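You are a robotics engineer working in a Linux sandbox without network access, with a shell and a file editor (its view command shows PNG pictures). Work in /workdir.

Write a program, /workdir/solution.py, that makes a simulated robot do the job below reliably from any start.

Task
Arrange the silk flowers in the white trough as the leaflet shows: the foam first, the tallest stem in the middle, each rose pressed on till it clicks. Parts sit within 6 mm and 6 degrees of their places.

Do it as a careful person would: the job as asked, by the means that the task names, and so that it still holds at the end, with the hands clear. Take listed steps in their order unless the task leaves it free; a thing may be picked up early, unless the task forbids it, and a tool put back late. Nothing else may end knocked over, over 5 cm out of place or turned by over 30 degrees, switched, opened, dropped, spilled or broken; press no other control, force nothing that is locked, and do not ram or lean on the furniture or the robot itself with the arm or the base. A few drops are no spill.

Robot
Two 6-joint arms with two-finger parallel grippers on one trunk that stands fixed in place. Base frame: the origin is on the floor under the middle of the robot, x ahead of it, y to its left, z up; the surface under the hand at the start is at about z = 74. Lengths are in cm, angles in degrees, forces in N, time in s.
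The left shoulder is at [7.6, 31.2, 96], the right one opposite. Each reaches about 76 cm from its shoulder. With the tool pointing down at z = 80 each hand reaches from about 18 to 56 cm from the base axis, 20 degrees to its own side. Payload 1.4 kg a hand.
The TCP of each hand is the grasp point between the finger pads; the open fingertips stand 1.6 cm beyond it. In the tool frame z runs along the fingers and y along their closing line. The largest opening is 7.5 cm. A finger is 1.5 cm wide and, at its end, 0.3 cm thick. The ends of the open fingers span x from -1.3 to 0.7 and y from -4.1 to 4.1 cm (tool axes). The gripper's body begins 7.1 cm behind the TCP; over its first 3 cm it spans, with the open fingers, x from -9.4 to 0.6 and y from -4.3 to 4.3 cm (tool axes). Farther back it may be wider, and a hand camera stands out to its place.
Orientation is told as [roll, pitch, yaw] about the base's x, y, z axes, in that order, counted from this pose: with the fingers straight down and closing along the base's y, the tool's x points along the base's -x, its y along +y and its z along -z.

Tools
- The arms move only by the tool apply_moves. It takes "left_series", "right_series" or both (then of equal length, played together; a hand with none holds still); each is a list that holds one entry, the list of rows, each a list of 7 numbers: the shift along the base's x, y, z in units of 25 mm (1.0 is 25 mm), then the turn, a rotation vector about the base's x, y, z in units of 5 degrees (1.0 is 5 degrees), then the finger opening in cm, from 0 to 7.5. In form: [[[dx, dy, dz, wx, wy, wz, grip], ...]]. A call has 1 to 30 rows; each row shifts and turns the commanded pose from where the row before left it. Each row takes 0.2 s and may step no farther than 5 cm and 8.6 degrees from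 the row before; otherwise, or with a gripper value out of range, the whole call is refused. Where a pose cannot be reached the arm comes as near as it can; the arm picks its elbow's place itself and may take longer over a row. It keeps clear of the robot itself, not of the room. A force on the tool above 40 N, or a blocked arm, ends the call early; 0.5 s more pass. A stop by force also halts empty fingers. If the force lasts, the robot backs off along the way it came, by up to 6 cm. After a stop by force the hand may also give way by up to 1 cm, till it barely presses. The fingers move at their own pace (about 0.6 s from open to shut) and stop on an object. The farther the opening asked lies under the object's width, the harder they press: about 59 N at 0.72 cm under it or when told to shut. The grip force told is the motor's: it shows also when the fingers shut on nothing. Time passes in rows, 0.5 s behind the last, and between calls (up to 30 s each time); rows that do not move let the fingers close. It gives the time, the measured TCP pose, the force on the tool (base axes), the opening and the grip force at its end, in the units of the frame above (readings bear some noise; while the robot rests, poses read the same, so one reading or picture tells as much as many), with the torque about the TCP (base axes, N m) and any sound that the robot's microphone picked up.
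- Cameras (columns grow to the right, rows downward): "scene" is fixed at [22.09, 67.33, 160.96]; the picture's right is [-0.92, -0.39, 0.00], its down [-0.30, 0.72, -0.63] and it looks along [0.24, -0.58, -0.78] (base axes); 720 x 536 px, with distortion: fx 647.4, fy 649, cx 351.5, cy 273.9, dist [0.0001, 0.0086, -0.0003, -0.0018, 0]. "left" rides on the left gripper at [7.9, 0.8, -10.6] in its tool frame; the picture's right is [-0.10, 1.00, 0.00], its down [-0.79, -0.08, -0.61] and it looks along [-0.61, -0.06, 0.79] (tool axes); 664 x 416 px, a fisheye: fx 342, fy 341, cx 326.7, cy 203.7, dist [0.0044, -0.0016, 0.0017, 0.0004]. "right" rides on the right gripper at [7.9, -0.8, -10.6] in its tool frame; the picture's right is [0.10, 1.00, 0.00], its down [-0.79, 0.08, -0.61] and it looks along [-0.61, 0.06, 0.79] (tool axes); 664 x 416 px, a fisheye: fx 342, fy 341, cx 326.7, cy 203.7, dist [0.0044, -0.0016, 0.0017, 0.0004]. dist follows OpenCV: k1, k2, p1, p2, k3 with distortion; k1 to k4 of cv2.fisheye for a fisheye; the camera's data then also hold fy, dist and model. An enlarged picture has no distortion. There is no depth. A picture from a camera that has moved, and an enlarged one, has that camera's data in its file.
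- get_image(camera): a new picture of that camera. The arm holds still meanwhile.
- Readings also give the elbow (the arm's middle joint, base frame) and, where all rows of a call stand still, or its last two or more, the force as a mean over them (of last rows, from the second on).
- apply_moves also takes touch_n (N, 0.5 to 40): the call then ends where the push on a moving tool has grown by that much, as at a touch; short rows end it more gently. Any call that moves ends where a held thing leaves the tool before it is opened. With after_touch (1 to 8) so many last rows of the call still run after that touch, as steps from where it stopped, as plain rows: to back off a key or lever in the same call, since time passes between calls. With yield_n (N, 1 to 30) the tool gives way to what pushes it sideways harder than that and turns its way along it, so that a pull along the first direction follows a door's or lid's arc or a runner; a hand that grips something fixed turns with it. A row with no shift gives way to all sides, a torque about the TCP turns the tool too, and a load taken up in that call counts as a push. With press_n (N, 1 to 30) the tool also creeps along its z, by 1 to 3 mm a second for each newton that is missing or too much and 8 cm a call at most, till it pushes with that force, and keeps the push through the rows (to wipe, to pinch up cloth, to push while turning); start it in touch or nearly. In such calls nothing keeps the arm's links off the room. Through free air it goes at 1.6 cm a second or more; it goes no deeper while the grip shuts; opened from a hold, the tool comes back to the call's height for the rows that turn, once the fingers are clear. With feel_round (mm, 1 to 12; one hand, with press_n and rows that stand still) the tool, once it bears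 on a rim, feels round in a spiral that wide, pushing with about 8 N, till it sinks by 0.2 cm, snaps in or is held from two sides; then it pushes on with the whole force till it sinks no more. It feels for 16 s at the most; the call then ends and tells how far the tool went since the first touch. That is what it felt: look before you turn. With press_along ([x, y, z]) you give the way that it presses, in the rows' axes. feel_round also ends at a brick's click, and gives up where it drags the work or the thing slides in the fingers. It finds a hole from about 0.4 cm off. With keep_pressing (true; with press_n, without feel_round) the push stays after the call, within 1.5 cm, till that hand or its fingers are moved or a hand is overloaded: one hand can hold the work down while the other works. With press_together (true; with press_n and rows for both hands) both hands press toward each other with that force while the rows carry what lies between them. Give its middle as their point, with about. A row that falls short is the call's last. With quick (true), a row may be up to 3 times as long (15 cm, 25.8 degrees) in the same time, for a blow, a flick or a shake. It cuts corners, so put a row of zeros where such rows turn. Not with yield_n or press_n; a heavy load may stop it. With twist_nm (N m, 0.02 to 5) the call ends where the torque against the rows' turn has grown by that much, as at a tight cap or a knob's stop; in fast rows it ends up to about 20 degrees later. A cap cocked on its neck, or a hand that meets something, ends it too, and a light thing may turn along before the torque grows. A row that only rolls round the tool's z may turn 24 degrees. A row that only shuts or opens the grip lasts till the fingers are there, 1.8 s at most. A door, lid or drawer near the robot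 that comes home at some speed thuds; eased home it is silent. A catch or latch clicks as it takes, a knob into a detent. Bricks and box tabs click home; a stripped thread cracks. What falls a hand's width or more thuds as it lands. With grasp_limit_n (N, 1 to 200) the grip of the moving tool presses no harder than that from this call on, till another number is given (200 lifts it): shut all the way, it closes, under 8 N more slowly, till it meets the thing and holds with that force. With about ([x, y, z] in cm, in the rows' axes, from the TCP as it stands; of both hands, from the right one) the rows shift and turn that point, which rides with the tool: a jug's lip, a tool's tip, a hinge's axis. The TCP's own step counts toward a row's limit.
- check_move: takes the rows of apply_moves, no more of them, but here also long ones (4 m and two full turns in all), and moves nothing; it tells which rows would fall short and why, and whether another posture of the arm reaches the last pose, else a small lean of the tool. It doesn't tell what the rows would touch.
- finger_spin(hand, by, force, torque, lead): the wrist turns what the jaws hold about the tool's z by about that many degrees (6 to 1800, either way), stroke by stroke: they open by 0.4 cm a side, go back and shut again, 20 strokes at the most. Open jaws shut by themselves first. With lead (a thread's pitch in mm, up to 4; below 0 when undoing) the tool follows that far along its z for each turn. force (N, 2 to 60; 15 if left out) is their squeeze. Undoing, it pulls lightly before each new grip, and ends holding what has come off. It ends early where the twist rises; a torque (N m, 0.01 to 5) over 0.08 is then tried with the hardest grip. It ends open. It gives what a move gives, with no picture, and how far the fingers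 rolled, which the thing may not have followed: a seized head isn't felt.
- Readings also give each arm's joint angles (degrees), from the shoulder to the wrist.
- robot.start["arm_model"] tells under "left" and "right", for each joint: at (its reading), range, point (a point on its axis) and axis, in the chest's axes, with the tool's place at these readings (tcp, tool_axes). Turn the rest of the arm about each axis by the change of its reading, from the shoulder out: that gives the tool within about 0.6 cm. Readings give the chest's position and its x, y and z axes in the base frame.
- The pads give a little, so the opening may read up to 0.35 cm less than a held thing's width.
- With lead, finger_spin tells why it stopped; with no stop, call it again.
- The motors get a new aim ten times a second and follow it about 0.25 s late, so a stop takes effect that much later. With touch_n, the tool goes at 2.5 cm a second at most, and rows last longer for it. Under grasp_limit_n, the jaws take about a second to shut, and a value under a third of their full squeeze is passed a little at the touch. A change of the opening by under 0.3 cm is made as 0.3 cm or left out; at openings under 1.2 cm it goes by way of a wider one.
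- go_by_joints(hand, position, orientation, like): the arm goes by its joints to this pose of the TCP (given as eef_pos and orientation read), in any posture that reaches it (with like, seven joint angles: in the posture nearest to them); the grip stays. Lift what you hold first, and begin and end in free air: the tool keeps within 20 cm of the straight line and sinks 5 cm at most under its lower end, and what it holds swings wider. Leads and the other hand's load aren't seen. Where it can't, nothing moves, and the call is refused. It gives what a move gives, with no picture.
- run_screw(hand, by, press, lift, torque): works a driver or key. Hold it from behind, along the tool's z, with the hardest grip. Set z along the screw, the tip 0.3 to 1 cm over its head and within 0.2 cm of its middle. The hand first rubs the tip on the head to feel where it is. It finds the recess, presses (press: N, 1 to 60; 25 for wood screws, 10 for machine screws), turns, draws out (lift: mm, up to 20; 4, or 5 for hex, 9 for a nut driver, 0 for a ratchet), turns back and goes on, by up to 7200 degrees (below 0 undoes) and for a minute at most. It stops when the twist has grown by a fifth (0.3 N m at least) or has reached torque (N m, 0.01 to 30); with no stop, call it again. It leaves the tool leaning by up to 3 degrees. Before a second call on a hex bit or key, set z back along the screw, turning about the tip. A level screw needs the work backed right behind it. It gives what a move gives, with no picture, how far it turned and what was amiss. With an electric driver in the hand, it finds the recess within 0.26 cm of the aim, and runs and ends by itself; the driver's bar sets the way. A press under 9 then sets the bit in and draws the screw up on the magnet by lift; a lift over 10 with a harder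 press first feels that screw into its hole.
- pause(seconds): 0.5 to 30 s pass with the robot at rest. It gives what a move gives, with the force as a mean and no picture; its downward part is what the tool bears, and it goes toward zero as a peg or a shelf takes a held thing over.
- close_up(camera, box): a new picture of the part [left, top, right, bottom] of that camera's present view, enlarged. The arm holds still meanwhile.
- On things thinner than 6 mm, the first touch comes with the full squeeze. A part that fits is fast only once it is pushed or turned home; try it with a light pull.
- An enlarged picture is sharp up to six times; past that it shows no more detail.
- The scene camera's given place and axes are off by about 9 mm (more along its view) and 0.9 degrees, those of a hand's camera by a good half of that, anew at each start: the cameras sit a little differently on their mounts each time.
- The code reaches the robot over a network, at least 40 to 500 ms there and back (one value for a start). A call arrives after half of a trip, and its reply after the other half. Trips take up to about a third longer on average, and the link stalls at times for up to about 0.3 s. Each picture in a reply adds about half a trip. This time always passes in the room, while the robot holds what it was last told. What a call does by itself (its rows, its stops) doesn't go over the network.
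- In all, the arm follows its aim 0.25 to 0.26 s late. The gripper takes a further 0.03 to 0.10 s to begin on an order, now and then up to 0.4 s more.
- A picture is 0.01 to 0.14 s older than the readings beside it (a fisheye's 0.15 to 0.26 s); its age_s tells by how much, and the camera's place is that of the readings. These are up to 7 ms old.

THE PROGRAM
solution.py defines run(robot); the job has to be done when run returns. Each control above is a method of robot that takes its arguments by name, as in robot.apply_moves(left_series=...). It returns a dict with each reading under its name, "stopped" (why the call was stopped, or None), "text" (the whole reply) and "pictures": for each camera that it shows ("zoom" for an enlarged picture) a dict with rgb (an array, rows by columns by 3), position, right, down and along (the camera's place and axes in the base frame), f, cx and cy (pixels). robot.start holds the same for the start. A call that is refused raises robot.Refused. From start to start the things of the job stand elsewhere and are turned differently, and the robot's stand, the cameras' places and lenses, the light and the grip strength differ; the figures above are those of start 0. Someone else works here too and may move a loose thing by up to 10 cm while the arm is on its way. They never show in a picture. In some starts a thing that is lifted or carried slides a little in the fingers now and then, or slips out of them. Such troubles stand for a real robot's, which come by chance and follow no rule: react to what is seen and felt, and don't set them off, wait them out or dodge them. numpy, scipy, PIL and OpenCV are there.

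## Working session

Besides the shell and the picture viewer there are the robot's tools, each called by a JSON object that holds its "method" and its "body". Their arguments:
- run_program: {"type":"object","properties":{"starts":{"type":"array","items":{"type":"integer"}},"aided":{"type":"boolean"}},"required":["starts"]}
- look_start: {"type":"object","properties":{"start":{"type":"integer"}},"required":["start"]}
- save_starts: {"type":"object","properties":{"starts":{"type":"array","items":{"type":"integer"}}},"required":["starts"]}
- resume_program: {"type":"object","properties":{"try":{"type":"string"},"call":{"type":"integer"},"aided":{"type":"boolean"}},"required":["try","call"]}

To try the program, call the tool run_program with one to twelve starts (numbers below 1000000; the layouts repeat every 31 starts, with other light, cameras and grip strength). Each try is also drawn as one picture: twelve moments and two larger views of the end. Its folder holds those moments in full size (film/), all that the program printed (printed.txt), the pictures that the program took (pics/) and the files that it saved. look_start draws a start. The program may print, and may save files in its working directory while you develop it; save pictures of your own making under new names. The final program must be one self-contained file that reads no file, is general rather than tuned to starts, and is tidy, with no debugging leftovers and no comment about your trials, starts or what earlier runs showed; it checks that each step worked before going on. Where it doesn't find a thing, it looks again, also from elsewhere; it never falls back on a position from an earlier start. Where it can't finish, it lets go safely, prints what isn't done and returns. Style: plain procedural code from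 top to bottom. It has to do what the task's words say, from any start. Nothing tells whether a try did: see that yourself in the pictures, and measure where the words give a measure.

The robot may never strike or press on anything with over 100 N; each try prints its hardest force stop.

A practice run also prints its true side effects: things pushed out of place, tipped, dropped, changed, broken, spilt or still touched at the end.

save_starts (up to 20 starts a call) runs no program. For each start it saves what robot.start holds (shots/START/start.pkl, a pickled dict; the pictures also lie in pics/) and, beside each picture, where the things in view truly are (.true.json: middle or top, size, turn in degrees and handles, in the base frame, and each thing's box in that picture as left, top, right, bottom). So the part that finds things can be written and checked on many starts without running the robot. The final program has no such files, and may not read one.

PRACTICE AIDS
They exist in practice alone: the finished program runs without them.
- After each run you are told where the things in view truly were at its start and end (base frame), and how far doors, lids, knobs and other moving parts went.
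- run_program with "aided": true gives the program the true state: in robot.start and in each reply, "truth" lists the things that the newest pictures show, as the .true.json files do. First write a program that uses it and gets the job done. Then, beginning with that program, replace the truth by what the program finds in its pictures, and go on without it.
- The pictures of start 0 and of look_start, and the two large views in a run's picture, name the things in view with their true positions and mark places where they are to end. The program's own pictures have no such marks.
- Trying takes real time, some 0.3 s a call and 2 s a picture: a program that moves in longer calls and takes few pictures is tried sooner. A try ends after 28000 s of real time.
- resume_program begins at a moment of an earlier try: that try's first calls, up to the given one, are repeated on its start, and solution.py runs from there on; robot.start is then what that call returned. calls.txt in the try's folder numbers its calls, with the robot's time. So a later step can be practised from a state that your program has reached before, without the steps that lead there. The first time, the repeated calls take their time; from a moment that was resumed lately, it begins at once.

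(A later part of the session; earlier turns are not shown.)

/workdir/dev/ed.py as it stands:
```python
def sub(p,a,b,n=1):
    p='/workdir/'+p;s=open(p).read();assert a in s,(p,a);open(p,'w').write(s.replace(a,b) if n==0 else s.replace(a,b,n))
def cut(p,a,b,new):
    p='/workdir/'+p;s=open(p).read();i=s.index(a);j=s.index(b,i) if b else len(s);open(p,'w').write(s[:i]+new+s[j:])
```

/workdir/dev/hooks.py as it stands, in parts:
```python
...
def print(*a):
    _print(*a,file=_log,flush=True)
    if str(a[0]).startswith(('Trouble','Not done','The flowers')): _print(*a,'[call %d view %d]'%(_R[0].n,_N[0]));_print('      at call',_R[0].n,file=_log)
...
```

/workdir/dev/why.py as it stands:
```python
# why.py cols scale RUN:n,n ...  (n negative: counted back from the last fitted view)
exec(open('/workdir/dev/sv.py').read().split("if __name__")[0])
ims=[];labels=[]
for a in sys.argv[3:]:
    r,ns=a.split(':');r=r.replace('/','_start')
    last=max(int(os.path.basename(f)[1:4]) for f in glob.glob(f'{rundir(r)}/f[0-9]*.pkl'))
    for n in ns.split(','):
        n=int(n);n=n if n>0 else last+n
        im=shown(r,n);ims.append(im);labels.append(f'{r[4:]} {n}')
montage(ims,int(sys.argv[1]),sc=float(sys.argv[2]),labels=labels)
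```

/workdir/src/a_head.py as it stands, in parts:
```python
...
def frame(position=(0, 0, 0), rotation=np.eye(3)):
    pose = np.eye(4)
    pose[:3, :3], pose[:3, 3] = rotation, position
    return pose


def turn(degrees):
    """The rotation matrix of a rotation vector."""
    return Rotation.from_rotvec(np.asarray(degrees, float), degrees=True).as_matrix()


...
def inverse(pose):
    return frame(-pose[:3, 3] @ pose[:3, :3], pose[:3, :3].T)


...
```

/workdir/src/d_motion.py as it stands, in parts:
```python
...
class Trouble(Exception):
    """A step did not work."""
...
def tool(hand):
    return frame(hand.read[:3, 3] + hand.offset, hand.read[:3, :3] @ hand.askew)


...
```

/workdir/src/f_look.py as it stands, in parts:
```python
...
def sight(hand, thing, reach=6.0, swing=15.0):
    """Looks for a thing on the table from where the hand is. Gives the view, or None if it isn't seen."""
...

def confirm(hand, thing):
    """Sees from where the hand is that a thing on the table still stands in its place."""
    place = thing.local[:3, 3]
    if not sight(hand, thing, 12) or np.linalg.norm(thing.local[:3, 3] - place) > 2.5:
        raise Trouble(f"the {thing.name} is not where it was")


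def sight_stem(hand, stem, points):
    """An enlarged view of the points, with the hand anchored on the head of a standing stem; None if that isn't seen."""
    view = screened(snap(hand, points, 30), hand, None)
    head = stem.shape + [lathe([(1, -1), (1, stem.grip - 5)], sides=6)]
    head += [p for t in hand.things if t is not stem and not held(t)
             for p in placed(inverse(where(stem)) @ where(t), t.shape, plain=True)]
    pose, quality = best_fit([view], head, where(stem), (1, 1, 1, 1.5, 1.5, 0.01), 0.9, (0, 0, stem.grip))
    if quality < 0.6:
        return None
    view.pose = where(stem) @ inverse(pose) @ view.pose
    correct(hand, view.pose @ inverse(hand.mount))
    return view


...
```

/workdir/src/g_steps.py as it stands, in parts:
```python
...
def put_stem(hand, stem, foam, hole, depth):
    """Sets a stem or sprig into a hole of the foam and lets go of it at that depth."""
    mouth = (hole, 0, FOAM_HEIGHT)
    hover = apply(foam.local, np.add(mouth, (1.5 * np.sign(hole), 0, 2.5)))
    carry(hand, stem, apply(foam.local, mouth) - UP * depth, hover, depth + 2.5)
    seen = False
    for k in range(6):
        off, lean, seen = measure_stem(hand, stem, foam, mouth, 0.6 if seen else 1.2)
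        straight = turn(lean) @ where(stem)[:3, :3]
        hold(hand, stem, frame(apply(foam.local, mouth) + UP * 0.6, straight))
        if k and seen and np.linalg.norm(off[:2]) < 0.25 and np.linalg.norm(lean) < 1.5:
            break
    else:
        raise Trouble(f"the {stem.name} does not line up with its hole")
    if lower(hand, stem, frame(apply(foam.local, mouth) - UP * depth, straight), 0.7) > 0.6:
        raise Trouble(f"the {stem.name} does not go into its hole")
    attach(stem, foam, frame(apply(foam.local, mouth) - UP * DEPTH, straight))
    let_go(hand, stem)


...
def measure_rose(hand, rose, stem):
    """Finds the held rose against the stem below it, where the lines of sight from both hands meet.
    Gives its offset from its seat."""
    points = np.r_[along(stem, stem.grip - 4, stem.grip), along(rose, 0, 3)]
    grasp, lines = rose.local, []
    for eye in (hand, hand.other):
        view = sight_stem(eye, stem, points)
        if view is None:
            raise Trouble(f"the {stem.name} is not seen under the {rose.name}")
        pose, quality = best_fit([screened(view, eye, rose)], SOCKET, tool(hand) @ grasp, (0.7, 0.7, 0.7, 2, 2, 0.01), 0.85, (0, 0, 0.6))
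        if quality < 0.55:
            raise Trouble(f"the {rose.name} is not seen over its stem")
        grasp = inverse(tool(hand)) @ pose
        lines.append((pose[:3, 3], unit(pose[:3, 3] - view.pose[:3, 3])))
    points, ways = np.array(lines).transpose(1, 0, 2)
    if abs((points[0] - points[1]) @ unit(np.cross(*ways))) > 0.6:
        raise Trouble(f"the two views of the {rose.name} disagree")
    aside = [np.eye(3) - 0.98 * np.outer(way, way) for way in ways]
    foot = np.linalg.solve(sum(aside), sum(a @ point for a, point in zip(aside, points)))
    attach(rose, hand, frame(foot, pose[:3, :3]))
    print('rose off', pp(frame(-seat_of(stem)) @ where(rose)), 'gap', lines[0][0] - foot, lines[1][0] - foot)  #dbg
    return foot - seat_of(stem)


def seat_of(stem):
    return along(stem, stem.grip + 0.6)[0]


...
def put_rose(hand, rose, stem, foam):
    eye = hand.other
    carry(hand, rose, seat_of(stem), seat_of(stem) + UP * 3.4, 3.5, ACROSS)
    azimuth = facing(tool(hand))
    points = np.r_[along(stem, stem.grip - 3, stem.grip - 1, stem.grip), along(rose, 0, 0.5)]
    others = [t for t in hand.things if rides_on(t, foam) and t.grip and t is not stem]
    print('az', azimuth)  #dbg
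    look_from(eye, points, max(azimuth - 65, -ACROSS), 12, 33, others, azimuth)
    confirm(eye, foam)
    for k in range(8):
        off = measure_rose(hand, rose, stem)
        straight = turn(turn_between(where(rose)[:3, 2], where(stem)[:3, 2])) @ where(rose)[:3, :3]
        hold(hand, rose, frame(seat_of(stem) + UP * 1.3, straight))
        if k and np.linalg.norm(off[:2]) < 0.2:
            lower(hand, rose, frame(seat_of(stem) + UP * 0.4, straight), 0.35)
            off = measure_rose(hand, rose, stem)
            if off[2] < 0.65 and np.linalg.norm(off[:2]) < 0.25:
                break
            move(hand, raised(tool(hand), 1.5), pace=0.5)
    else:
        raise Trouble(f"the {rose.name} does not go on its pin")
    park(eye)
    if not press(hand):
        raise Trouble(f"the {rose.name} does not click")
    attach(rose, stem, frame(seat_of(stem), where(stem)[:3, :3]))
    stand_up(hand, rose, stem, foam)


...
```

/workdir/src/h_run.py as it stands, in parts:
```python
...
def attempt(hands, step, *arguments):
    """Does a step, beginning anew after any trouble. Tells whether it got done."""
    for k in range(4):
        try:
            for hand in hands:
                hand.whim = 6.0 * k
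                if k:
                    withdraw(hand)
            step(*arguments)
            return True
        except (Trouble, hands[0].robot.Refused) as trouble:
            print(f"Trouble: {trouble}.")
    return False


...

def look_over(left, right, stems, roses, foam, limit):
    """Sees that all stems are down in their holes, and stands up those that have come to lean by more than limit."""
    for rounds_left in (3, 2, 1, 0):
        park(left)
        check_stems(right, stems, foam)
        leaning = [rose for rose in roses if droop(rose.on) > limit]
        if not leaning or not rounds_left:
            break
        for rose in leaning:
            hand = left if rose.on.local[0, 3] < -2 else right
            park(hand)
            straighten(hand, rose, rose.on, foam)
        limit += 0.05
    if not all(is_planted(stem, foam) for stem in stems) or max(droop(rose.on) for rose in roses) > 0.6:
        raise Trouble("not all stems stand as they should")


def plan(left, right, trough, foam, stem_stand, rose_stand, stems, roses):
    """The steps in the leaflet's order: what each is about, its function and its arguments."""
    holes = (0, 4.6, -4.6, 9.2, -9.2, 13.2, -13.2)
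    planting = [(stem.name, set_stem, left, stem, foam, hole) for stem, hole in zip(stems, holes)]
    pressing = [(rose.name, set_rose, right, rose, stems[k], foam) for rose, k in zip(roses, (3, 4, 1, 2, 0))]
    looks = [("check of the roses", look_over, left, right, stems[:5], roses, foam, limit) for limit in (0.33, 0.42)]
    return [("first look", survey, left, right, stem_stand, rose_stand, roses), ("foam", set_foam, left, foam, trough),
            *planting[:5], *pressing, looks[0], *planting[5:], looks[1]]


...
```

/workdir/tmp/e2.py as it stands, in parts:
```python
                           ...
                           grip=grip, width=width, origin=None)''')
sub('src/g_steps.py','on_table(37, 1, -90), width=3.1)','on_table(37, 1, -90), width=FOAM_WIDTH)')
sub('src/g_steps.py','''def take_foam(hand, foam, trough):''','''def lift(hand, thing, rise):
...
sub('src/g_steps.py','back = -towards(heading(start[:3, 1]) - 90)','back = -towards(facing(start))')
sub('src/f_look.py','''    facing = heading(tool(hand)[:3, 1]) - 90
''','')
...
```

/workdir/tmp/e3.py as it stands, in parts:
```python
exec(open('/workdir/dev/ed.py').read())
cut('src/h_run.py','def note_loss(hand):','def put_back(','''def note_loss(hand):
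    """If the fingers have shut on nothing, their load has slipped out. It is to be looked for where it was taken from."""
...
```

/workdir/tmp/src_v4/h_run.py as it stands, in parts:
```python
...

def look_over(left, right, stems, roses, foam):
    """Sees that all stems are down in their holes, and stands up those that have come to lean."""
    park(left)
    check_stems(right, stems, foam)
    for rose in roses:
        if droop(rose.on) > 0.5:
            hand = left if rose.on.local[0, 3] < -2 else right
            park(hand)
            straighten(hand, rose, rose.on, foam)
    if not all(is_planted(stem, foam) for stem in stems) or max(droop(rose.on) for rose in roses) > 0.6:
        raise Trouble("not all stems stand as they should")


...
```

```bash
cd /workdir; for s in 45 43; do echo "--- $s"; awk '/== step set_rose/{f=1} f' runs/049_start$s/log.txt | grep "== step\|in foam\|straighten\|Trouble\|pressed\|back off" | cut -c1-150 | tail -64; done
```

```text
--- 45
in foam short stem [-9.19  0.05  2.95] lean [ 0.4 -0.3] yaw 21.5 q 0.97
== step set_rose ['right', 'white rose', 'medium stem', 'foam']
pressed True 13 [-0.24 -0.18 -0.5  -0.53  0.71  0.  ] [ 0.05  0.13 -0.76  0.52 -0.47  0.2 ] 822.6 [50.41  0.11 93.02] [-1.3, -40.8, 47.8] F [-1.64, -1
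in foam medium stem [4.6  0.06 2.93] lean [ 0.1 -0.3] yaw 91.9 q 0.97
back off [-0.27 -0.29  0.92] [1.1, 1.3, 1.5, 1.5, 1.5, 1.5, 1.5]
in foam medium stem [4.6  0.06 2.94] lean [ 0.3 -0.2] yaw 91.9 q 1.00
== step set_rose ['right', 'white rose', 'medium stem', 'foam']
pressed True 13 [-0.18 -0.11 -0.5  -0.45  0.59  0.1 ] [ 0.04 -0.24 -0.9  -0.48 -0.71 -0.03] 933.4 [50.25  8.07 92.99] [-3.5, -52.3, 1.6] F [-1.2, -0.7
in foam medium stem [-4.62 -0.03  3.11] lean [-0.9  1.8] yaw 23.1 q 0.99
in foam medium stem [-4.63 -0.01  3.  ] lean [-0.3 -0.3] yaw 23.2 q 0.96
in foam medium stem [-4.64 -0.04  2.98] lean [ 0.2 -0.1] yaw 23.2 q 1.00
back off [-0.71  0.01  0.71] [0.8, 1.0, 1.1, 1.3, 1.5, 1.5, 1.5]
in foam medium stem [-4.59 -0.01  2.94] lean [ 0.3 -0.2] yaw 23.2 q 0.97
== step set_rose ['right', 'pink rose', 'tall stem', 'foam']
pressed True 17 [-0.26 -0.18 -0.5  -0.56  0.8  -0.04] [ 0.13 -0.01 -0.76  0.56 -0.42  0.  ] 1082.5 [50.82  5.07 96.83] [-2.5, -44.3, 53.3] F [-0.98, -
in foam tall stem [ 0.08 -0.01  2.91] lean [-0.5 -1.4] yaw 60.9 q 0.97
in foam tall stem [0.06 0.   2.9 ] lean [-0.1  0.1] yaw 60.9 q 1.00
back off [-0.24 -0.31  0.92] [0.4, 0.7, 0.9, 1.2, 1.5, 1.5, 1.5]
in foam tall stem [0.06 0.06 2.92] lean [0.2 0. ] yaw 60.9 q 1.00
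== step look_over ['left', 'right', 'foam', 0.33]
in foam tall stem [0.02 0.09 2.94] lean [0.3 0. ] yaw 60.9 q 0.88
in foam medium stem [4.56 0.04 2.92] lean [1.9 1.8] yaw 91.9 q 0.95
in foam medium stem [-4.63  0.01  2.96] lean [-1.1 -0. ] yaw 23.2 q 1.00
in foam short stem [9.1  0.03 2.95] lean [-1.1  2.1] yaw 101.3 q 0.98
in foam short stem [-9.27  0.07  2.97] lean [-0.2 -0.4] yaw 21.5 q 1.00
straighten right blue rose 0.6997938560349094
in foam short stem [ 9.17 -0.05  2.94] lean [-2.   1.8] yaw 101.3 q 0.99
in foam short stem [ 9.22 -0.06  2.94] lean [-1.   0.3] yaw 101.3 q 0.99
in foam short stem [ 9.25 -0.03  2.93] lean [-0.1 -0.3] yaw 101.3 q 0.97
back off [-0.39 -0.59  0.71] [0.9, 1.2, 1.4, 1.5, 1.5, 1.5, 1.5]
in foam short stem [ 9.28 -0.03  2.93] lean [ 0.2 -0.2] yaw 101.3 q 0.99
straighten right white rose 1.3599999999999999
in foam medium stem [ 4.57 -0.05  2.94] lean [-1.9  1.9] yaw 92.0 q 0.99
in foam medium stem [ 4.62 -0.    2.92] lean [-0.5  0.2] yaw 91.9 q 0.98
in foam medium stem [4.67 0.07 2.93] lean [ 0.3 -0.3] yaw 91.9 q 0.98
back off [-0.41 -0.58  0.71] [1.5, 1.5, 1.5, 1.5, 1.5, 1.5, 1.5]
in foam medium stem [4.67 0.07 2.93] lean [ 0.3 -0.2] yaw 91.9 q 0.97
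in foam tall stem [0.03 0.07 2.95] lean [0.3 0. ] yaw 60.9 q 1.00
in foam medium stem [4.63 0.08 2.93] lean [0.3 0. ] yaw 91.9 q 0.99
in foam medium stem [-4.64 -0.    2.97] lean [-1.4 -0.7] yaw 23.2 q 1.00
in foam short stem [9.21 0.05 2.95] lean [-0.7  0.3] yaw 101.3 q 0.98
in foam short stem [-9.23  0.03  2.95] lean [-0.5 -0.6] yaw 21.5 q 1.00
straighten left white rose 0.9766337965620001
in foam medium stem [-4.57 -0.05  3.01] lean [-1.7 -1. ] yaw 23.2 q 0.99
in foam medium stem [-4.6   0.03  3.02] lean [ 0.1 -0. ] yaw 23.2 q 0.99
back off [-0.42  0.57  0.71] [1.1, 1.4, 1.5, 1.5, 1.5, 1.5, 1.5]
in foam medium stem [-4.62  0.06  2.94] lean [0.3 0.2] yaw 23.2 q 1.00
in foam tall stem [0.03 0.08 2.94] lean [0.3 0.1] yaw 60.9 q 1.00
in foam medium stem [4.63 0.09 2.94] lean [0.3 0.1] yaw 91.9 q 0.99
in foam medium stem [-4.62  0.09  2.91] lean [0.6 0.2] yaw 23.2 q 1.00
in foam short stem [9.21 0.03 2.95] lean [-0.9  0.3] yaw 101.3 q 0.98
in foam short stem [-9.21  0.03  2.94] lean [-0.6 -0.8] yaw 21.5 q 1.00
== step set_stem ['left', 'leaf sprig', 'foam', 13.2]
back off [-0.22  0.32  0.92] [1.0, 1.3, 1.5, 1.5, 1.5, 1.5, 1.5]
in foam leaf sprig [13.17  0.06  3.5 ] lean [-0.2 -0.1] yaw 33.9 q 0.77
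== step set_stem ['left', 'leaf sprig', 'foam', -13.2]
back off [0. 0. 1.] [0.9, 1.5, 1.5, 1.5, 1.5, 1.5, 1.2]
in foam leaf sprig [-13.3   -0.06   2.57] lean [-0.   0.2] yaw 143.3 q 0.87
== step look_over ['left', 'right', 'foam', 0.42]
in foam tall stem [0.03 0.07 2.93] lean [0.2 0. ] yaw 60.9 q 1.00
in foam medium stem [4.64 0.07 2.93] lean [0.2 0.1] yaw 91.9 q 0.97
in foam medium stem [-4.63  0.09  2.9 ] lean [0.5 0.2] yaw 23.2 q 1.00
in foam short stem [9.19 0.06 2.96] lean [-0.7 -1.2] yaw 101.3 q 0.96
in foam short stem [-9.14 -0.03  2.94] lean [-0.2 -0.6] yaw 21.5 q 1.00
--- 43
in foam medium stem [-4.6   0.09  2.94] lean [ 0.6 -0.4] yaw 64.4 q 0.99
in foam medium stem [-4.55  0.1   2.93] lean [0.3 0.1] yaw 64.4 q 0.96
back off [-0.26 -0.29  0.92] [0.2, 0.5, 0.8, 1.0, 1.3, 1.5, 1.5]
in foam medium stem [-4.6   0.01  2.92] lean [ 1.4 -0.9] yaw 64.4 q 0.87
== step set_rose ['right', 'pink rose', 'tall stem', 'foam']
pressed True 15 [-0.17 -0.15 -0.5  -0.55  0.61 -0.04] [ 0.18  0.07 -1.01  0.55 -0.75 -0.2 ] 1160.5 [50.29  3.61 96.6 ] [0.9, -42.6, 50.1] F [-0.1, -0.
in foam tall stem [-0.02 -0.03  3.28] lean [0.6 1.5] yaw 60.4 q 0.99
in foam tall stem [ 0.06 -0.06  2.92] lean [-0.3  0.2] yaw 60.4 q 0.99
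back off [-0.45 -0.55  0.71] [1.4, 1.5, 1.5, 1.5, 1.5, 1.5, 1.5]
in foam tall stem [ 0.05 -0.05  2.92] lean [-0.3  0.1] yaw 60.4 q 0.99
== step look_over ['left', 'right', 'foam', 0.33]
in foam tall stem [0.02 0.01 3.47] lean [0.5 0.7] yaw 60.4 q 0.75
in foam medium stem [4.62 0.12 2.9 ] lean [ 2.7 -1.1] yaw 105.0 q 0.98
in foam medium stem [-4.55  0.1   2.93] lean [ 2.7 -1.4] yaw 64.4 q 0.98
in foam short stem [9.12 0.08 2.91] lean [0.9 0.5] yaw 101.1 q 0.94
in foam short stem [-9.28  0.04  2.95] lean [ 1.2 -0.3] yaw 70.5 q 1.00
straighten right white rose 1.04463072707566
in foam medium stem [4.66 0.09 2.95] lean [ 2.2 -1.7] yaw 105.0 q 0.98
in foam medium stem [ 4.58 -0.02  2.95] lean [0.1 0.1] yaw 105.0 q 0.98
back off [-0.47 -0.53  0.71] [1.1, 1.5, 1.5, 1.5, 1.5, 1.5, 1.5]
in foam medium stem [ 4.57 -0.02  2.93] lean [ 0.3 -0.1] yaw 105.0 q 0.98
straighten left white rose 1.3133333333333332
in foam medium stem [-4.6   0.12  2.9 ] lean [ 2.8 -0.6] yaw 64.4 q 0.98
in foam medium stem [-4.66  0.1   2.92] lean [0.7 0.3] yaw 64.5 q 0.97
back off [-0.41  0.57  0.71] [1.3, 1.5, 1.5, 1.5, 1.5, 1.5, 1.5]
in foam medium stem [-4.65  0.07  2.92] lean [ 0.3 -0.1] yaw 64.5 q 0.96
in foam tall stem [-0.   -0.    2.98] lean [-1.4  0.3] yaw 60.4 q 0.99
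in foam medium stem [4.5  0.01 2.94] lean [-1.3  0.4] yaw 105.0 q 0.97
in foam medium stem [-4.63  0.07  2.94] lean [ 0.4 -0.1] yaw 64.5 q 0.98
in foam short stem [9.12 0.07 2.95] lean [0.8 0.4] yaw 101.1 q 0.91
in foam short stem [-9.31  0.09  2.95] lean [-0.4 -0.3] yaw 70.5 q 0.98
straighten right pink rose 1.4066666666666667
in foam tall stem [ 0.06 -0.05  2.94] lean [-1.8 -0.1] yaw 60.4 q 0.99
in foam tall stem [ 0.03 -0.05  3.  ] lean [ 0.1 -0. ] yaw 60.4 q 0.99
back off [-0.44 -0.55  0.71] [1.5, 1.5, 1.5, 1.5, 1.5, 1.5, 1.5]
in foam tall stem [ 0.04 -0.02  2.93] lean [ 0.1 -0. ] yaw 60.4 q 0.97
in foam tall stem [ 0.01 -0.    2.94] lean [0.3 0.1] yaw 60.4 q 0.97
in foam medium stem [ 4.51 -0.02  2.94] lean [-1.5  0.2] yaw 105.0 q 0.99
in foam medium stem [-4.65  0.08  2.95] lean [0.3 0. ] yaw 64.5 q 0.98
in foam short stem [9.12 0.08 2.95] lean [0.8 0.5] yaw 101.1 q 0.95
in foam short stem [-9.27  0.05  2.94] lean [-0.8 -0.7] yaw 70.5 q 1.00
== step set_stem ['left', 'leaf sprig', 'foam', 13.2]
back off [-0.22  0.33  0.92] [0.7, 1.1, 1.5, 1.5, 1.5, 1.5, 1.5]
in foam leaf sprig [13.29 -0.07  3.21] lean [ 0.1 -0.3] yaw 36.6 q 0.68
== step set_stem ['left', 'leaf sprig', 'foam', -13.2]
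back off [0. 0. 1.] [0.6, 1.2, 1.5, 1.5, 1.5, 1.2, 0.9]
in foam leaf sprig [-13.31   0.06   2.99] lean [-0.1 -0.1] yaw 146.9 q 0.78
== step look_over ['left', 'right', 'foam', 0.42]
in foam tall stem [ 0.02 -0.01  2.94] lean [0.2 0. ] yaw 60.4 q 0.99
in foam medium stem [ 4.52 -0.02  2.94] lean [-1.6  0.2] yaw 105.0 q 0.99
in foam medium stem [-4.62  0.06  2.94] lean [ 2.  -0.6] yaw 64.5 q 0.96
in foam short stem [9.12 0.08 2.95] lean [0.7 0.4] yaw 101.1 q 0.91
in foam short stem [-9.17 -0.01  2.93] lean [-1.5 -0.2] yaw 70.5 q 1.00
straighten left white rose 1.174178953185514
in foam medium stem [-4.64  0.07  2.93] lean [2.3 0.4] yaw 64.5 q 0.97
in foam medium stem [-4.63 -0.02  2.92] lean [0.1 0.8] yaw 64.5 q 0.97
in foam medium stem [-4.64 -0.01  2.92] lean [0.2 0.4] yaw 64.5 q 0.97
back off [-0.42  0.57  0.71] [1.3, 1.5, 1.5, 1.5, 1.5, 1.5, 1.5]
in foam medium stem [-4.64 -0.01  2.93] lean [ 0.3 -0.2] yaw 64.5 q 0.97
in foam tall stem [ 0.01 -0.01  2.96] lean [-1.3 -0. ] yaw 60.4 q 0.87
in foam medium stem [ 4.52 -0.02  2.94] lean [-1.6  0.2] yaw 105.0 q 0.99
in foam medium stem [-4.63 -0.    2.94] lean [ 0.3 -0.3] yaw 64.5 q 0.97
in foam short stem [9.12 0.08 2.94] lean [0.7 0.4] yaw 101.1 q 0.93
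in foam short stem [-9.18  0.01  2.94] lean [-1.2 -0.3] yaw 70.5 q 1.00
```

```bash
cd /workdir; cat > tmp/t2.py <<'E'
import glob,re,numpy as np
np.set_printoptions(precision=2,suppress=True,linewidth=200)
rows=[]
for f in sorted(glob.glob('runs/04[5-9]*/log.txt')):
    step=None;R=[]
    for l in open(f):
        if l.startswith('== step'): step=l.split()[2]
        m=re.match(r'in foam (\w+) stem \[(.*?)\] lean \[(.*?)\]',l)
        if m: R.append((step,*map(float,m[2].split()),*map(float,m[3].split())))
    for kind in ('set_stem','look_over'):
        A=np.array([r[1:] for r in R if r[0]==kind])
        if len(A):
            ok=np.hypot(A[:,3]-.25,A[:,4])<.5
            if kind=='look_over' and ok.any(): print(f[5:16],len(A),ok.sum(),np.median(A[ok,1:],0))
            rows+=[(kind=='look_over',*a) for a in A]
A=np.array(rows)
for k in (0,1):
  for h in (-9.2,-4.6,0,4.6,9.2):
    B=A[(A[:,0]==k)&(abs(A[:,1]-h)<1)];ok=np.hypot(B[:,4]-.25,B[:,5])<.5
    print(k,h,len(B),ok.sum(),np.median(B[ok,1:],0),'lean pct',np.percentile(np.hypot(B[:,4]-.25,B[:,5]),[50,75,90,100]))
E
python3 tmp/t2.py; cat shots/0/pics/*right.true.json 2>/dev/null | head -c 900; ls shots/0 shots/0/pics
```

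```text
045_start1/ 25 15 [0.04 2.94 0.3  0.1 ]
045_start19 28 18 [-0.01  2.94  0.3   0.1 ]
045_start2/ 41 25 [0.07 2.93 0.3  0.1 ]
045_start4/ 18 15 [0.   2.92 0.3  0.1 ]
045_start5/ 18 15 [-0.01  2.92  0.4   0.1 ]
045_start6/ 18 15 [0.   2.93 0.2  0.1 ]
046_start10 24 17 [0.01 2.94 0.3  0.  ]
046_start10 21 17 [0.05 2.92 0.2  0.  ]
046_start33 18 15 [0.04 2.94 0.2  0.  ]
046_start34 28 16 [0.04 2.94 0.15 0.1 ]
046_start38 29 15 [0.   2.93 0.2  0.  ]
046_start39 34 18 [0.03 2.94 0.3  0.1 ]
046_start40 24 15 [0.07 2.93 0.3  0.  ]
048_start38 31 18 [-0.01  2.93  0.2   0.  ]
048_start41 24 12 [0.04 2.93 0.2  0.1 ]
048_start42 33 20 [-0.03  2.93  0.25  0.  ]
048_start44 21 12 [0.02 2.93 0.35 0.1 ]
049_start43 38 12 [-0.01  2.94  0.3   0.  ]
049_start45 31 15 [0.07 2.93 0.3  0.  ]
049_start46 21 17 [0.06 2.92 0.3  0.  ]
049_start47 26 21 [0.04 2.95 0.3  0.  ]
049_start48 35 19 [-0.02  2.94  0.2   0.  ]
049_start49 18 9 [0.03 2.93 0.4  0.  ]
049_start50 18 14 [0.05 2.95 0.4  0.15]
049_start51 18 9 [0.04 2.95 0.5  0.2 ]
0 -9.2 25 12 [-9.21  0.04  3.01  0.15 -0.2 ] lean pct [0.52 1.04 1.71 2.61]
0 -4.6 26 9 [-4.61 -0.01  2.98  0.2   0.  ] lean pct [1.27 1.69 1.92 2.37]
0 0 26 4 [0.01 0.03 2.99 0.25 0.  ] lean pct [1.67 2.03 2.23 2.51]
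0 4.6 26 8 [ 4.58 -0.01  2.96  0.2   0.  ] lean pct [0.91 1.52 1.79 2.3 ]
0 9.2 25 11 [ 9.18 -0.01  2.93  0.3   0.2 ] lean pct [0.59 0.96 1.42 2.3 ]
1 -9.2 114 50 [-9.22  0.03  2.94  0.4   0.1 ] lean pct [0.61 1.45 2.19 3.01]
1 -4.6 128 93 [-4.63  0.    2.93  0.3   0.  ] lean pct [0.25 0.57 2.18 2.94]
1 0 117 89 [-0.01  0.    2.93  0.2   0.  ] lean pct [0.15 0.46 1.76 2.52]
1 4.6 137 91 [4.57 0.03 2.93 0.3  0.1 ] lean pct [0.21 1.76 2.46 2.87]
1 9.2 144 71 [9.19 0.04 2.93 0.4  0.1 ] lean pct [0.53 1.68 2.38 3.65]
{"time_s": 0.0, "things": [{"name": "white trough", "centre": [50.7, 4.6, 76.9], "size": [30.8, 7.0, 5.8], "yaw": -91.0, "tilt": 0, "foot_top_z": [74.0, 79.7], "box": [321, 188, 558, 276]}, {"name": "foam block", "centre": [36.7, 4.1, 77.3], "size": [29.2, 5.4, 6.6], "yaw": -90.0, "tilt": 0, "foot_top_z": [74.0, 80.6], "box": [331, 85, 599, 182]}, {"name": "short stem", "centre": [54.1, 40.8, 80.7], "size": [1.4, 1.4, 10.7], "yaw": -105.0, "tilt": 0, "foot_top_z": [75.3, 86.0], "box": [618, 250, 651, 296]}, {"name": "medium stem", "centre": [59.7, 43.1, 82.5], "size": [1.4, 1.4, 14.3], "yaw": -106.0, "tilt": 2, "foot_top_z": [75.3, 89.6], "box": [605, 270, 654, 339]}, {"name": "tall stem", "centre": [56.2, 28.5, 84.3], "size": [1.4, 1.4, 17.9], "yaw": -106.0, "tilt": 2, "foot_top_z": [75.3, 93.2], "box": [557, 257, 624, 361]}, {"name": "medium stem", "centre": [58.1, 35.8, 82.5], "size":shots/0:
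pics
start.pkl

shots/0/pics:
000_left.json
000_left.png
000_left.true.json
000_right.json
000_right.png
000_right.true.json
000_scene.json
000_scene.png
000_scene.true.json
```

```bash
cd /workdir; grep -n -B7 "Trouble" runs/049_start43/log.txt runs/049_start51/log.txt | cut -c18-200; python3 dev/why.py 3 0.8 049/43:91,112,116
```

```text
log.txt-378-   fit [89] 34 foam q 0.99 [51.25  3.27 75.03] moved [0.99 1.11 0.36] [ 0.2 -1.9 -0.2] 0.2s
log.txt-379-   anchor left foam [-1.7  -1.51 -4.71] 2.7
log.txt-380-   look left [-60.  20.  34.] cost 3.0 0
log.txt-381-   fit [90] 34 foam q 0.63 [51.15  2.78 77.48] moved [1.46 1.01 2.81] [ 0.9 -3.2  2.1] 0.7s
log.txt-382-   fit [91] 34 foam q 0.54 [52.19  5.1  76.35] moved [-0.87  2.03  1.68] [ 0.5 -3.2  1.9] 0.1s
log.txt-383-   fit [91] 34 foam q 0.78 [53.2  -1.1  76.19] moved [-0.   -0.33  0.86] [ 1.6 -3.4 -4.2] 0.4s
log.txt-384-   anchor left foam [-0.24 -4.18 -5.14] 26.7
log.txt:385:Trouble: the foam is not where it was.

log.txt-468-   anchor right rose stand [-0.26 -0.01 -0.12] 0.1
log.txt-469-shut 942.5 [ 57.68 -38.62  78.09] [-0.6, -41.6, -16.2] F [-1.24, 0.26, -0.12] w 3.65 49.8 off [ 0.24 -0.   -0.36] ask [-0.4  1.4  0.3]  
log.txt-470-   tight routes [-0.1, -0.1, -0.6, -0.7]
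log.txt-471-az 47.46528178293994
log.txt-472-   look left [-18.  12.  33.] cost 0.0 0
log.txt-473-   fit [112] 37 foam q 0.33 [50.02  2.63 74.88] moved [0.54 0.44 0.21] [-0.9 -0.2  0.5] 0.2s
log.txt-474-   fit [112] 37 foam q 0.17 [39.34  5.02 78.72] moved [2.74 1.27 3.33] [-0.2 -0.9  0.4] 0.3s
log.txt:475:Trouble: the foam is not where it was.

log.txt-481-   look left [-13.  10.  33.] cost 0.0 0
log.txt-482-   fit [114] 37 foam q 0.89 [49.81  2.51 74.22] moved [ 0.67  0.33 -0.45] [-0.3  0.2  1.5] 0.0s
log.txt-483-   anchor left foam [0.44 0.16 1.02] 0.3
log.txt-484-   fit [115] 59 stem q 1.00 [50.37  8.61 77.64] moved [-0.14  0.91  0.01] [ 0.1 -0.3  0. ] 0.0s
log.txt-485-   fit [115] 3 green q 1.00 [49.65  6.9  94.47] moved [0.02 0.01 0.09] [0.  0.1 0. ] 0.0s
log.txt-486-   fit [116] 59 stem q 1.00 [49.27  8.07 77.87] moved [-0.81 -0.11  0.24] [-0.  0. -0.] 0.0s
log.txt-487-   fit [116] 3 green q 0.53 [49.8   6.54 94.7 ] moved [-0.17 -0.36  0.23] [ 0.1 -0.2 -0. ] 0.1s
log.txt:488:Trouble: the white rose is not seen over its stem.

log.txt-244-   anchor right foam [0.19 0.09 0.27] 0.1
log.txt-245-   look right [25. 12. 34.] cost 5.4 0
log.txt-246-   fit [58] 25 foam q 1.00 [47.44  3.81 74.72] moved [-0.1  -0.06  0.05] [-0.1  0.1  0.1] 0.1s
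log.txt-247-   anchor right foam [-0.02  0.35  0.04] 0.2
log.txt-248-   fit [57, 58] 3 stem q 0.87 [49.08 12.74 81.72] moved [-0.02 -0.04 -0.09] [-0.2  0.2  0. ] 0.1s
log.txt-249-stem off [-0.15 -0.    0.43] [-0.04 -0.52  0.  ]
log.txt-250-lower 2.68 1.23 414.8 [49.42 12.55 89.83] [-1.2, -46.6, -27.5] F [-1.7, 1.9, 3.0] w 1.25 50.5 off [ 0.22  0.45 -0.88] ask [-0.7  1.   0.5]  
log.txt:251:Trouble: the short stem does not go into its hole.
```

View /workdir/tmp/a.png

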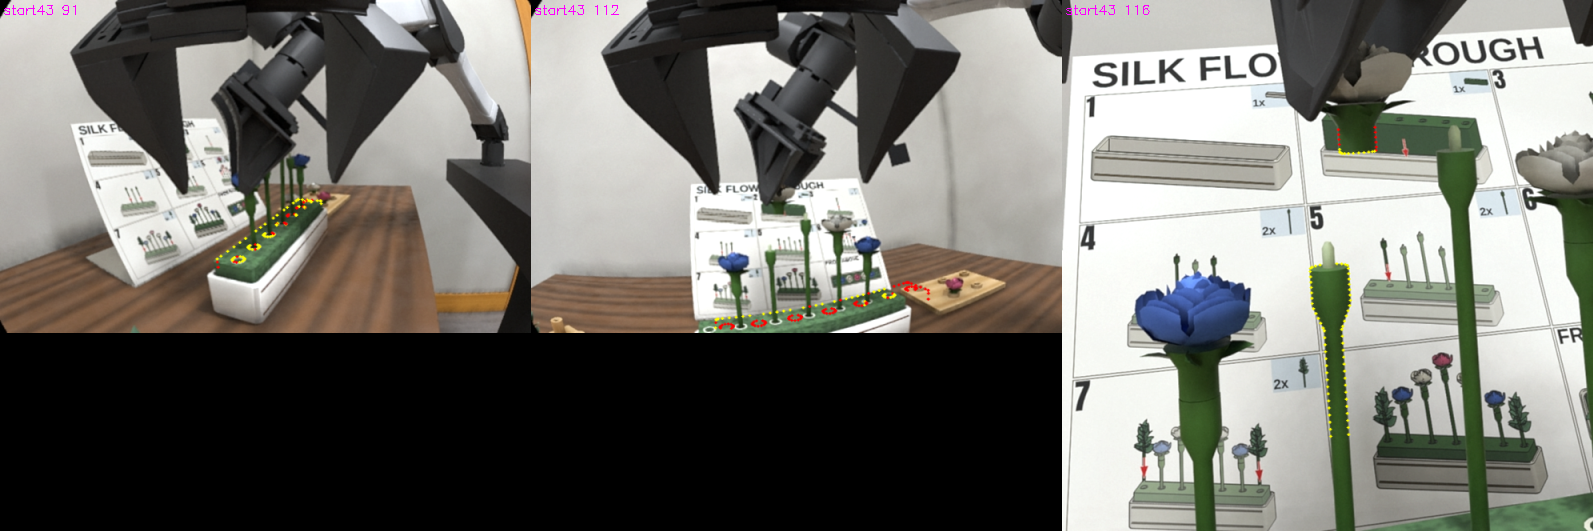

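```bash
cd /workdir; cat > tmp/e4.py <<'E'
exec(open('/workdir/dev/ed.py').read())
cut('src/f_look.py','def confirm(hand, thing):','def sight_stem(','''def confirm(hand, thing, needed=True):
    """Sees from where the hand is that a thing on the table still stands in its place.
    Unless that is needed, it is let pass if too little of the thing is in view."""
    place = thing.local[:3, 3]
    seen = sight(hand, thing, 12)
    if (needed and not seen) or np.linalg.norm(thing.local[:3, 3] - place) > 2.5:
        raise Trouble(f"the {thing.name} is not where it was")


''')
sub('src/g_steps.py','''    confirm(eye, foam)
    for k in range(8):
        off = measure_rose(hand, rose, stem)
''','''    confirm(eye, foam, needed=False)
    for k in range(8):
        off, _ = measure_rose(hand, rose, stem)
''')
sub('src/g_steps.py','''            off = measure_rose(hand, rose, stem)
            if off[2] < 0.65''','''            off, seen = measure_rose(hand, rose, stem)
            if seen and off[2] < 0.65''')
sub('src/g_steps.py','''    Gives its offset from its seat."""''','''    Gives its offset from its seat and whether it was seen well."""''')
sub('src/g_steps.py','''    grasp, lines = rose.local, []
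''','''    grasp, lines, seen = rose.local, [], True
''')
sub('src/g_steps.py','''        if quality < 0.55:
            raise Trouble(f"the {rose.name} is not seen over its stem")
        grasp = inverse(tool(hand)) @ pose
''','''        if quality < 0.4:
            raise Trouble(f"the {rose.name} is not seen over its stem")
        grasp, seen = inverse(tool(hand)) @ pose, seen and quality > 0.55
''')
sub('src/g_steps.py','''    return foot - seat_of(stem)
''','''    return foot - seat_of(stem), seen
''')
sub('src/h_run.py','for k in range(4):\n        try:','for k in range(6):\n        try:')
sub('src/h_run.py','hand.whim = 6.0 * k','hand.whim = min(6.0 * k, 18.0)')
sub('src/h_run.py','for rounds_left in (3, 2, 1, 0):','for rounds_left in (4, 3, 2, 1, 0):')
sub('src/h_run.py','limit += 0.05','limit += 0.035')
sub('src/h_run.py','''    looks = [("check of the roses", look_over, left, right, stems[:5], roses, foam, limit) for limit in (0.33, 0.42)]
''','''    looking = ("check of the roses", look_over, left, right, stems[:5], roses, foam)
''')
sub('src/h_run.py','*pressing, looks[0], *planting[5:], looks[1]]','*pressing, looking, *planting[5:], looking]')
sub('src/h_run.py','''def look_over(left, right, stems, roses, foam, limit):
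    """Sees that all stems are down in their holes, and stands up those that have come to lean by more than limit."""
''','''def look_over(left, right, stems, roses, foam):
    """Sees that all stems are down in their holes, and stands up those that have come to lean."""
    limit = 0.35
''')
E
python3 tmp/e4.py
cat > dev/x10.py <<'E'
exec(open('/workdir/dev/x2.py').read())
# pretend that each part sits otherwise in the fingers than believed
_lift=lift;_G=np.random.default_rng(int(_time.time()*1000)%100000)
def lift(hand,thing,rise):
    _lift(hand,thing,rise)
    a=_G.choice([-1,1])*_G.uniform(5,9)*(0.5 if thing.name=='foam' else 1);d=_G.choice([-1,1],3)*_G.uniform(.3,.6,3)*(1,0,1)
    thing.local=frame(d,turn((0,a,0)))@thing.local;print('   FAKE slide',thing.name,round(a,1),d)
E
python3 dev/build.py dev/x10.py
```

```text
(no output)
```

{"method": "run_program", "body": {"starts": [62,63]}}

```text
start 62: the program ran to its end; ended at 479 s after 389 calls; force stops 0; side effects: none; picture: runs/050_start62/film.png
truly, at the start (base frame, cm): white trough middle [50.7, 4.6, 76.9], turned -91.0 degrees; foam block middle [36.7, 4.1, 77.3], turned -90.0 degrees; short stem middle [54.1, 40.8, 80.7], turned -105.0 degrees; medium stem middle [59.7, 43.1, 82.5], turned -106.0 degrees; tall stem middle [56.2, 28.5, 84.3], turned -106.0 degrees; medium stem middle [58.1, 35.8, 82.5], turned -106.0 degrees; short stem middle [52.1, 33.6, 80.7], turned -105.0 degrees; leaf sprig middle [50.5, 45.8, 81.8], turned -105.0 degrees; leaf sprig middle [46.5, 31.4, 81.8], turned -105.0 degrees; blue silk rose middle [42.4, -36.1, 77.4], turned -73.0 degrees; white silk rose middle [50.6, -37.3, 77.4], turned -73.0 degrees; pink silk rose middle [40.3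, -29.4, 77.4], turned -73.0 degrees; white silk rose middle [46.5, -23.9, 77.4], turned -73.0 degrees; blue silk rose middle [48.5, -30.6, 77.4], turned -73.0 degrees; flower head stand middle [44.7, -31.8, 75.1], turned -73.0 degrees; stem stand middle [53.6, 37.0, 76.1], turned -105.0 degrees
truly, at the end (base frame, cm): white trough middle [50.7, 4.6, 76.9], turned -91.0 degrees; foam block middle [50.6, 4.5, 78.0], turned -91.0 degrees; short stem middle [54.1, 40.8, 80.7], turned -106.0 degrees; medium stem middle [50.6, 9.1, 84.9], turned -143.0 degrees; tall stem middle [50.8, 4.7, 86.7], turned -130.0 degrees; medium stem middle [50.5, -0.1, 84.9], turned -103.0 degrees; short stem middle [53.9, 23.3, 75.2], turned 22.0 degrees; leaf sprig middle [50.5, 45.8, 81.8], turned -106.0 degrees; leaf sprig middle [46.4, 31.4, 81.8], turned -106.0 degrees; blue silk rose middle [42.4, -36.1, 77.4], turned -73.0 degrees; white silk rose middle [50.6, -37.3, 77.4], turned -73.0 degrees; pink silk rose middle [40.3, -29.4, 77.4], turned -73.0 degrees; white silk rose middle [46.5, -23.9, 77.4], turned -73.0 degrees; blue silk rose middle [48.5, -30.6, 77.4], turned -73.0 degrees; flower head stand middle [44.7, -31.8, 75.1], turned -73.0 degrees; stem stand middle [53.5, 37.0, 76.1], turned -106.0 degrees
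Trouble: the left hand finds no free way. [call 287 view 48]
Trouble: the left hand finds no free way. [call 303 view 49]
Trouble: the left hand finds no free way. [call 319 view 50]
Trouble: the left hand finds no free way. [call 335 view 51]
Trouble: the left hand finds no free way. [call 351 view 52]
Trouble: the left hand finds no free way. [call 367 view 53]
Not done: short stem, short stem, blue rose, blue rose, white rose, white rose, pink rose, check of the roses, leaf sprig, leaf sprig, check of the roses. [call 389 view 53]

start 63: the program ran to its end; ended at 1723 s after 1280 calls; force stops 0; side effects: none; picture: runs/050_start63/film.png
truly, at the start (base frame, cm): white trough middle [49.7, 4.1, 76.9], turned -90.0 degrees; foam block middle [36.5, 6.8, 77.3], turned -94.0 degrees; short stem middle [46.9, 43.2, 80.7], turned -68.0 degrees; medium stem middle [49.9, 48.5, 82.5], turned -68.0 degrees; tall stem middle [56.0, 34.7, 84.3], turned -68.0 degrees; medium stem middle [53.1, 41.7, 82.5], turned -68.0 degrees; short stem middle [49.7, 36.3, 80.7], turned -68.0 degrees; leaf sprig middle [40.9, 45.0, 81.8], turned -68.0 degrees; leaf sprig middle [46.5, 31.1, 81.8], turned -68.0 degrees; blue silk rose middle [47.8, -33.0, 77.4], turned -106.0 degrees; white silk rose middle [54.0, -38.4, 77.4], turned -106.0 degrees; pink silk rose middle [49.8, -26.2, 77.4], turned -106.0 degrees; white silk rose middle [57.9, -24.9, 77.4], turned -106.0 degrees; blue silk rose middle [56.0, -31.7, 77.4], turned -106.0 degrees; stem stand middle [48.8, 40.0, 76.1], turned -68.0 degrees; flower head stand middle [52.1, -30.6, 75.1], turned -106.0 degrees
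truly, at the end (base frame, cm): white trough middle [49.7, 4.1, 76.9], turned -90.0 degrees; foam block middle [49.7, 4.1, 78.0], turned -90.0 degrees; short stem middle [49.8, 13.4, 83.1], turned 171.0 degrees; medium stem middle [49.6, 8.7, 84.9], turned -117.0 degrees; tall stem middle [49.6, 4.1, 86.7], turned -100.0 degrees; medium stem middle [49.6, -0.5, 84.9], turned -63.0 degrees; short stem middle [49.8, -5.0, 83.1], turned -43.0 degrees; leaf sprig middle [49.6, 17.3, 84.2], turned -172.0 degrees; leaf sprig middle [49.8, -9.1, 84.2], turned -111.0 degrees; blue silk rose middle [50.0, 13.6, 89.6], turned -64.0 degrees; white silk rose middle [49.6, 8.7, 93.2], turned -54.0 degrees; pink silk rose middle [49.6, 4.1, 96.8], turned -69.0 degrees; white silk rose middle [49.6, -0.5, 93.2], turned -96.0 degrees; blue silk rose middle [50.0, -4.8, 89.6], turned -38.0 degrees; stem stand middle [48.7, 39.9, 76.1], turned -68.0 degrees; flower head stand middle [52.0, -30.5, 75.1], turned -106.0 degrees
Trouble: the blue rose does not click. [call 464 view 75]
Trouble: the blue rose does not click. [call 607 view 102]
Trouble: the white rose does not click. [call 742 view 125]
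Trouble: the right hand finds no free way. [call 845 view 143]
Trouble: the right hand finds no free way. [call 854 view 144]
Trouble: the right hand finds no free way. [call 863 view 145]
Trouble: the right hand finds no free way. [call 872 view 146]
Trouble: the right hand finds no free way. [call 881 view 147]
The flowers are arranged. [call 1280 view 216]
```

```bash
cd /workdir; awk '/checkpoint 5/{f=1} f' runs/050_start62/log.txt | cut -c1-230 | sed -n '1,26p'; echo ...; tail -22 runs/050_start62/log.txt | cut -c1-230
```

```text
== checkpoint 5 call 261 t 331.6
== step set_stem ['left', 'short stem', 'foam', 9.2]
   look left [ 8. 50. 37.] cost 0.0 0
   fit [47] 18 wood q 0.94 [53.87 36.98 73.97] moved [-0.08 -0.06 -0.03] [-0.1  0.1  0.1] 0.0s
   anchor left stem stand [-0.06  0.01 -0.06] 0.0
   fit [48] 62 stem q 1.00 [52.25 33.57 75.93] moved [-0.19 -0.03  0.63] [-0.  -0.3  0. ] 0.0s
shut 354.0 [52.39 33.43 84.47] [-2.0, -39.6, -58.3] F [-0.97, 0.01, 1.13] w 1.24 59.0 off [ 0.21 -0.4  -0.58] ask [-1.6 -0.4  0.3]  
   FAKE slide short stem -6.9 [ 0.54  0.   -0.36]
   ! short 278 check_move ['left hand : row 2, 3 (row 2: joint 4 at its end (1 is at the shoulder); short by 3.0 cm and 4.0 degrees; no clear posture from her']
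   ! short 279 check_move ['left hand : row 2, 3 (row 2: joint 4 at its end (1 is at the shoulder); short by 3.3 cm and 6.0 degrees; no clear posture from her']
   ! short 280 check_move ["left hand : row 2, 3 (row 2: the arm can't take that pose from this posture; short by 0.6 cm and 0.0 degrees; no clear posture fro"]
   ! short 281 check_move ['left hand : row 2, 3 (row 2: joint 4 at its end (1 is at the shoulder); short by 2.9 cm and 4.0 degrees; no clear posture from her']
   ! short 282 check_move ['left hand : row 2, 3 (row 2: joint 4 at its end (1 is at the shoulder); short by 1.8 cm and 1.0 degrees; no clear posture from her']
   ! short 283 check_move ['left hand : row 2, 3 (row 2: joint 4 at its end (1 is at the shoulder); short by 2.7 cm and 1.0 degrees; no clear posture from her']
   ! short 284 check_move ['left hand : row 2, 3 (row 2: joint 4 at its end (1 is at the shoulder); short by 2.2 cm and 1.0 degrees; no clear posture from her']
   ! short 285 check_move ['left hand : row 2, 3 (row 2: joint 4 at its end (1 is at the shoulder); short by 1.3 cm and 1.0 degrees; no clear posture from her']
   ! short 286 check_move ['left hand : row 2, 3 (row 2: joint 4 at its end (1 is at the shoulder); short by 1.6 cm and 1.0 degrees; no clear posture from her']
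   ! short 287 check_move ['left hand : row 2, 3 (row 2: joint 4 at its end (1 is at the shoulder); short by 1.3 cm and 1.0 degrees; no clear posture from her']
Trouble: the left hand finds no free way.
      at call 287
   look right [35. 47. 37.] cost 1.0 0
   fit [49] 22 foam q 0.98 [50.52  6.5  74.64] moved [-0.25  0.33 -0.03] [1.1 0.1 0.7] 0.0s
   anchor right foam [-0.14  0.18  0.68] 0.1
   tight routes [-0.4, -0.6, -1.6, -1.7]
   ! short 294 check_move ['left hand : row 2, 3 (row 2: joint 4 at its end (1 is at the shoulder); short by 4.2 cm and 2.0 degrees; no clear posture from her']
   tight routes [-0.4, -0.6, -1.6, -1.7]
...
   tight routes [-0.9, -1.0, -2.0]
   ! short 362 check_move ['left hand : row 2, 3 (row 2: joint 4 at its end (1 is at the shoulder); short by 1.4 cm and 1.0 degrees; no clear posture from her']
   tight routes [-0.9, -1.0]
   ! short 363 check_move ['left hand : row 2, 3 (row 2: joint 4 at its end (1 is at the shoulder); short by 0.4 cm and 0.0 degrees; no clear posture from her']
   tight routes [-0.9, -1.0]
   ! short 364 check_move ["left hand : row 2, 3 (row 2: the arm can't take that pose from this posture; short by 0.5 cm and 0.0 degrees; no clear posture fro"]
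   tight routes [-0.9, -1.0]
   ! short 365 check_move ["left hand : row 3 (row 3: the arm can't take that pose from this posture; short by 10.3 cm and 8.0 degrees; no clear posture from "]
   tight routes [-0.9, -1.0]
   ! short 366 check_move ["left hand : row 3 (row 3: the arm can't take that pose from this posture; short by 10.4 cm and 3.0 degrees; no clear posture from "]
   tight routes [-0.9, -1.0]
   ! short 367 check_move ["left hand : row 3 (row 3: the arm can't take that pose from this posture; short by 9.5 cm and 4.0 degrees; no clear posture from h"]
Trouble: the left hand finds no free way.
      at call 367
lower 2.63 1.56 468.0 [52.73 32.86 87.09] [-1.3, -32.9, -58.5] F [-0.4, 0.0, 6.9] w 1.24 59.6 off [ 0.21 -0.4  -0.58] ask [-1.6 -0.4  0.3]  
   !! call 383 apply_moves stopped: None | heard: 'thud'
back off [-0.37  0.6   0.71] [1.5, 1.5, 1.5, 1.5, 1.5, 1.5, 1.5]
    backed [-0.   -0.01 -0.92  0.12  0.37 -0.06]
    backed [ 0.02 -0.05  0.13  0.09 -0.14  0.11]
    backed [-0.06 -0.18 -0.12  0.04  0.12  0.05]
Not done: short stem, short stem, blue rose, blue rose, white rose, white rose, pink rose, check of the roses, leaf sprig, leaf sprig, check of the roses.
      at call 389
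```

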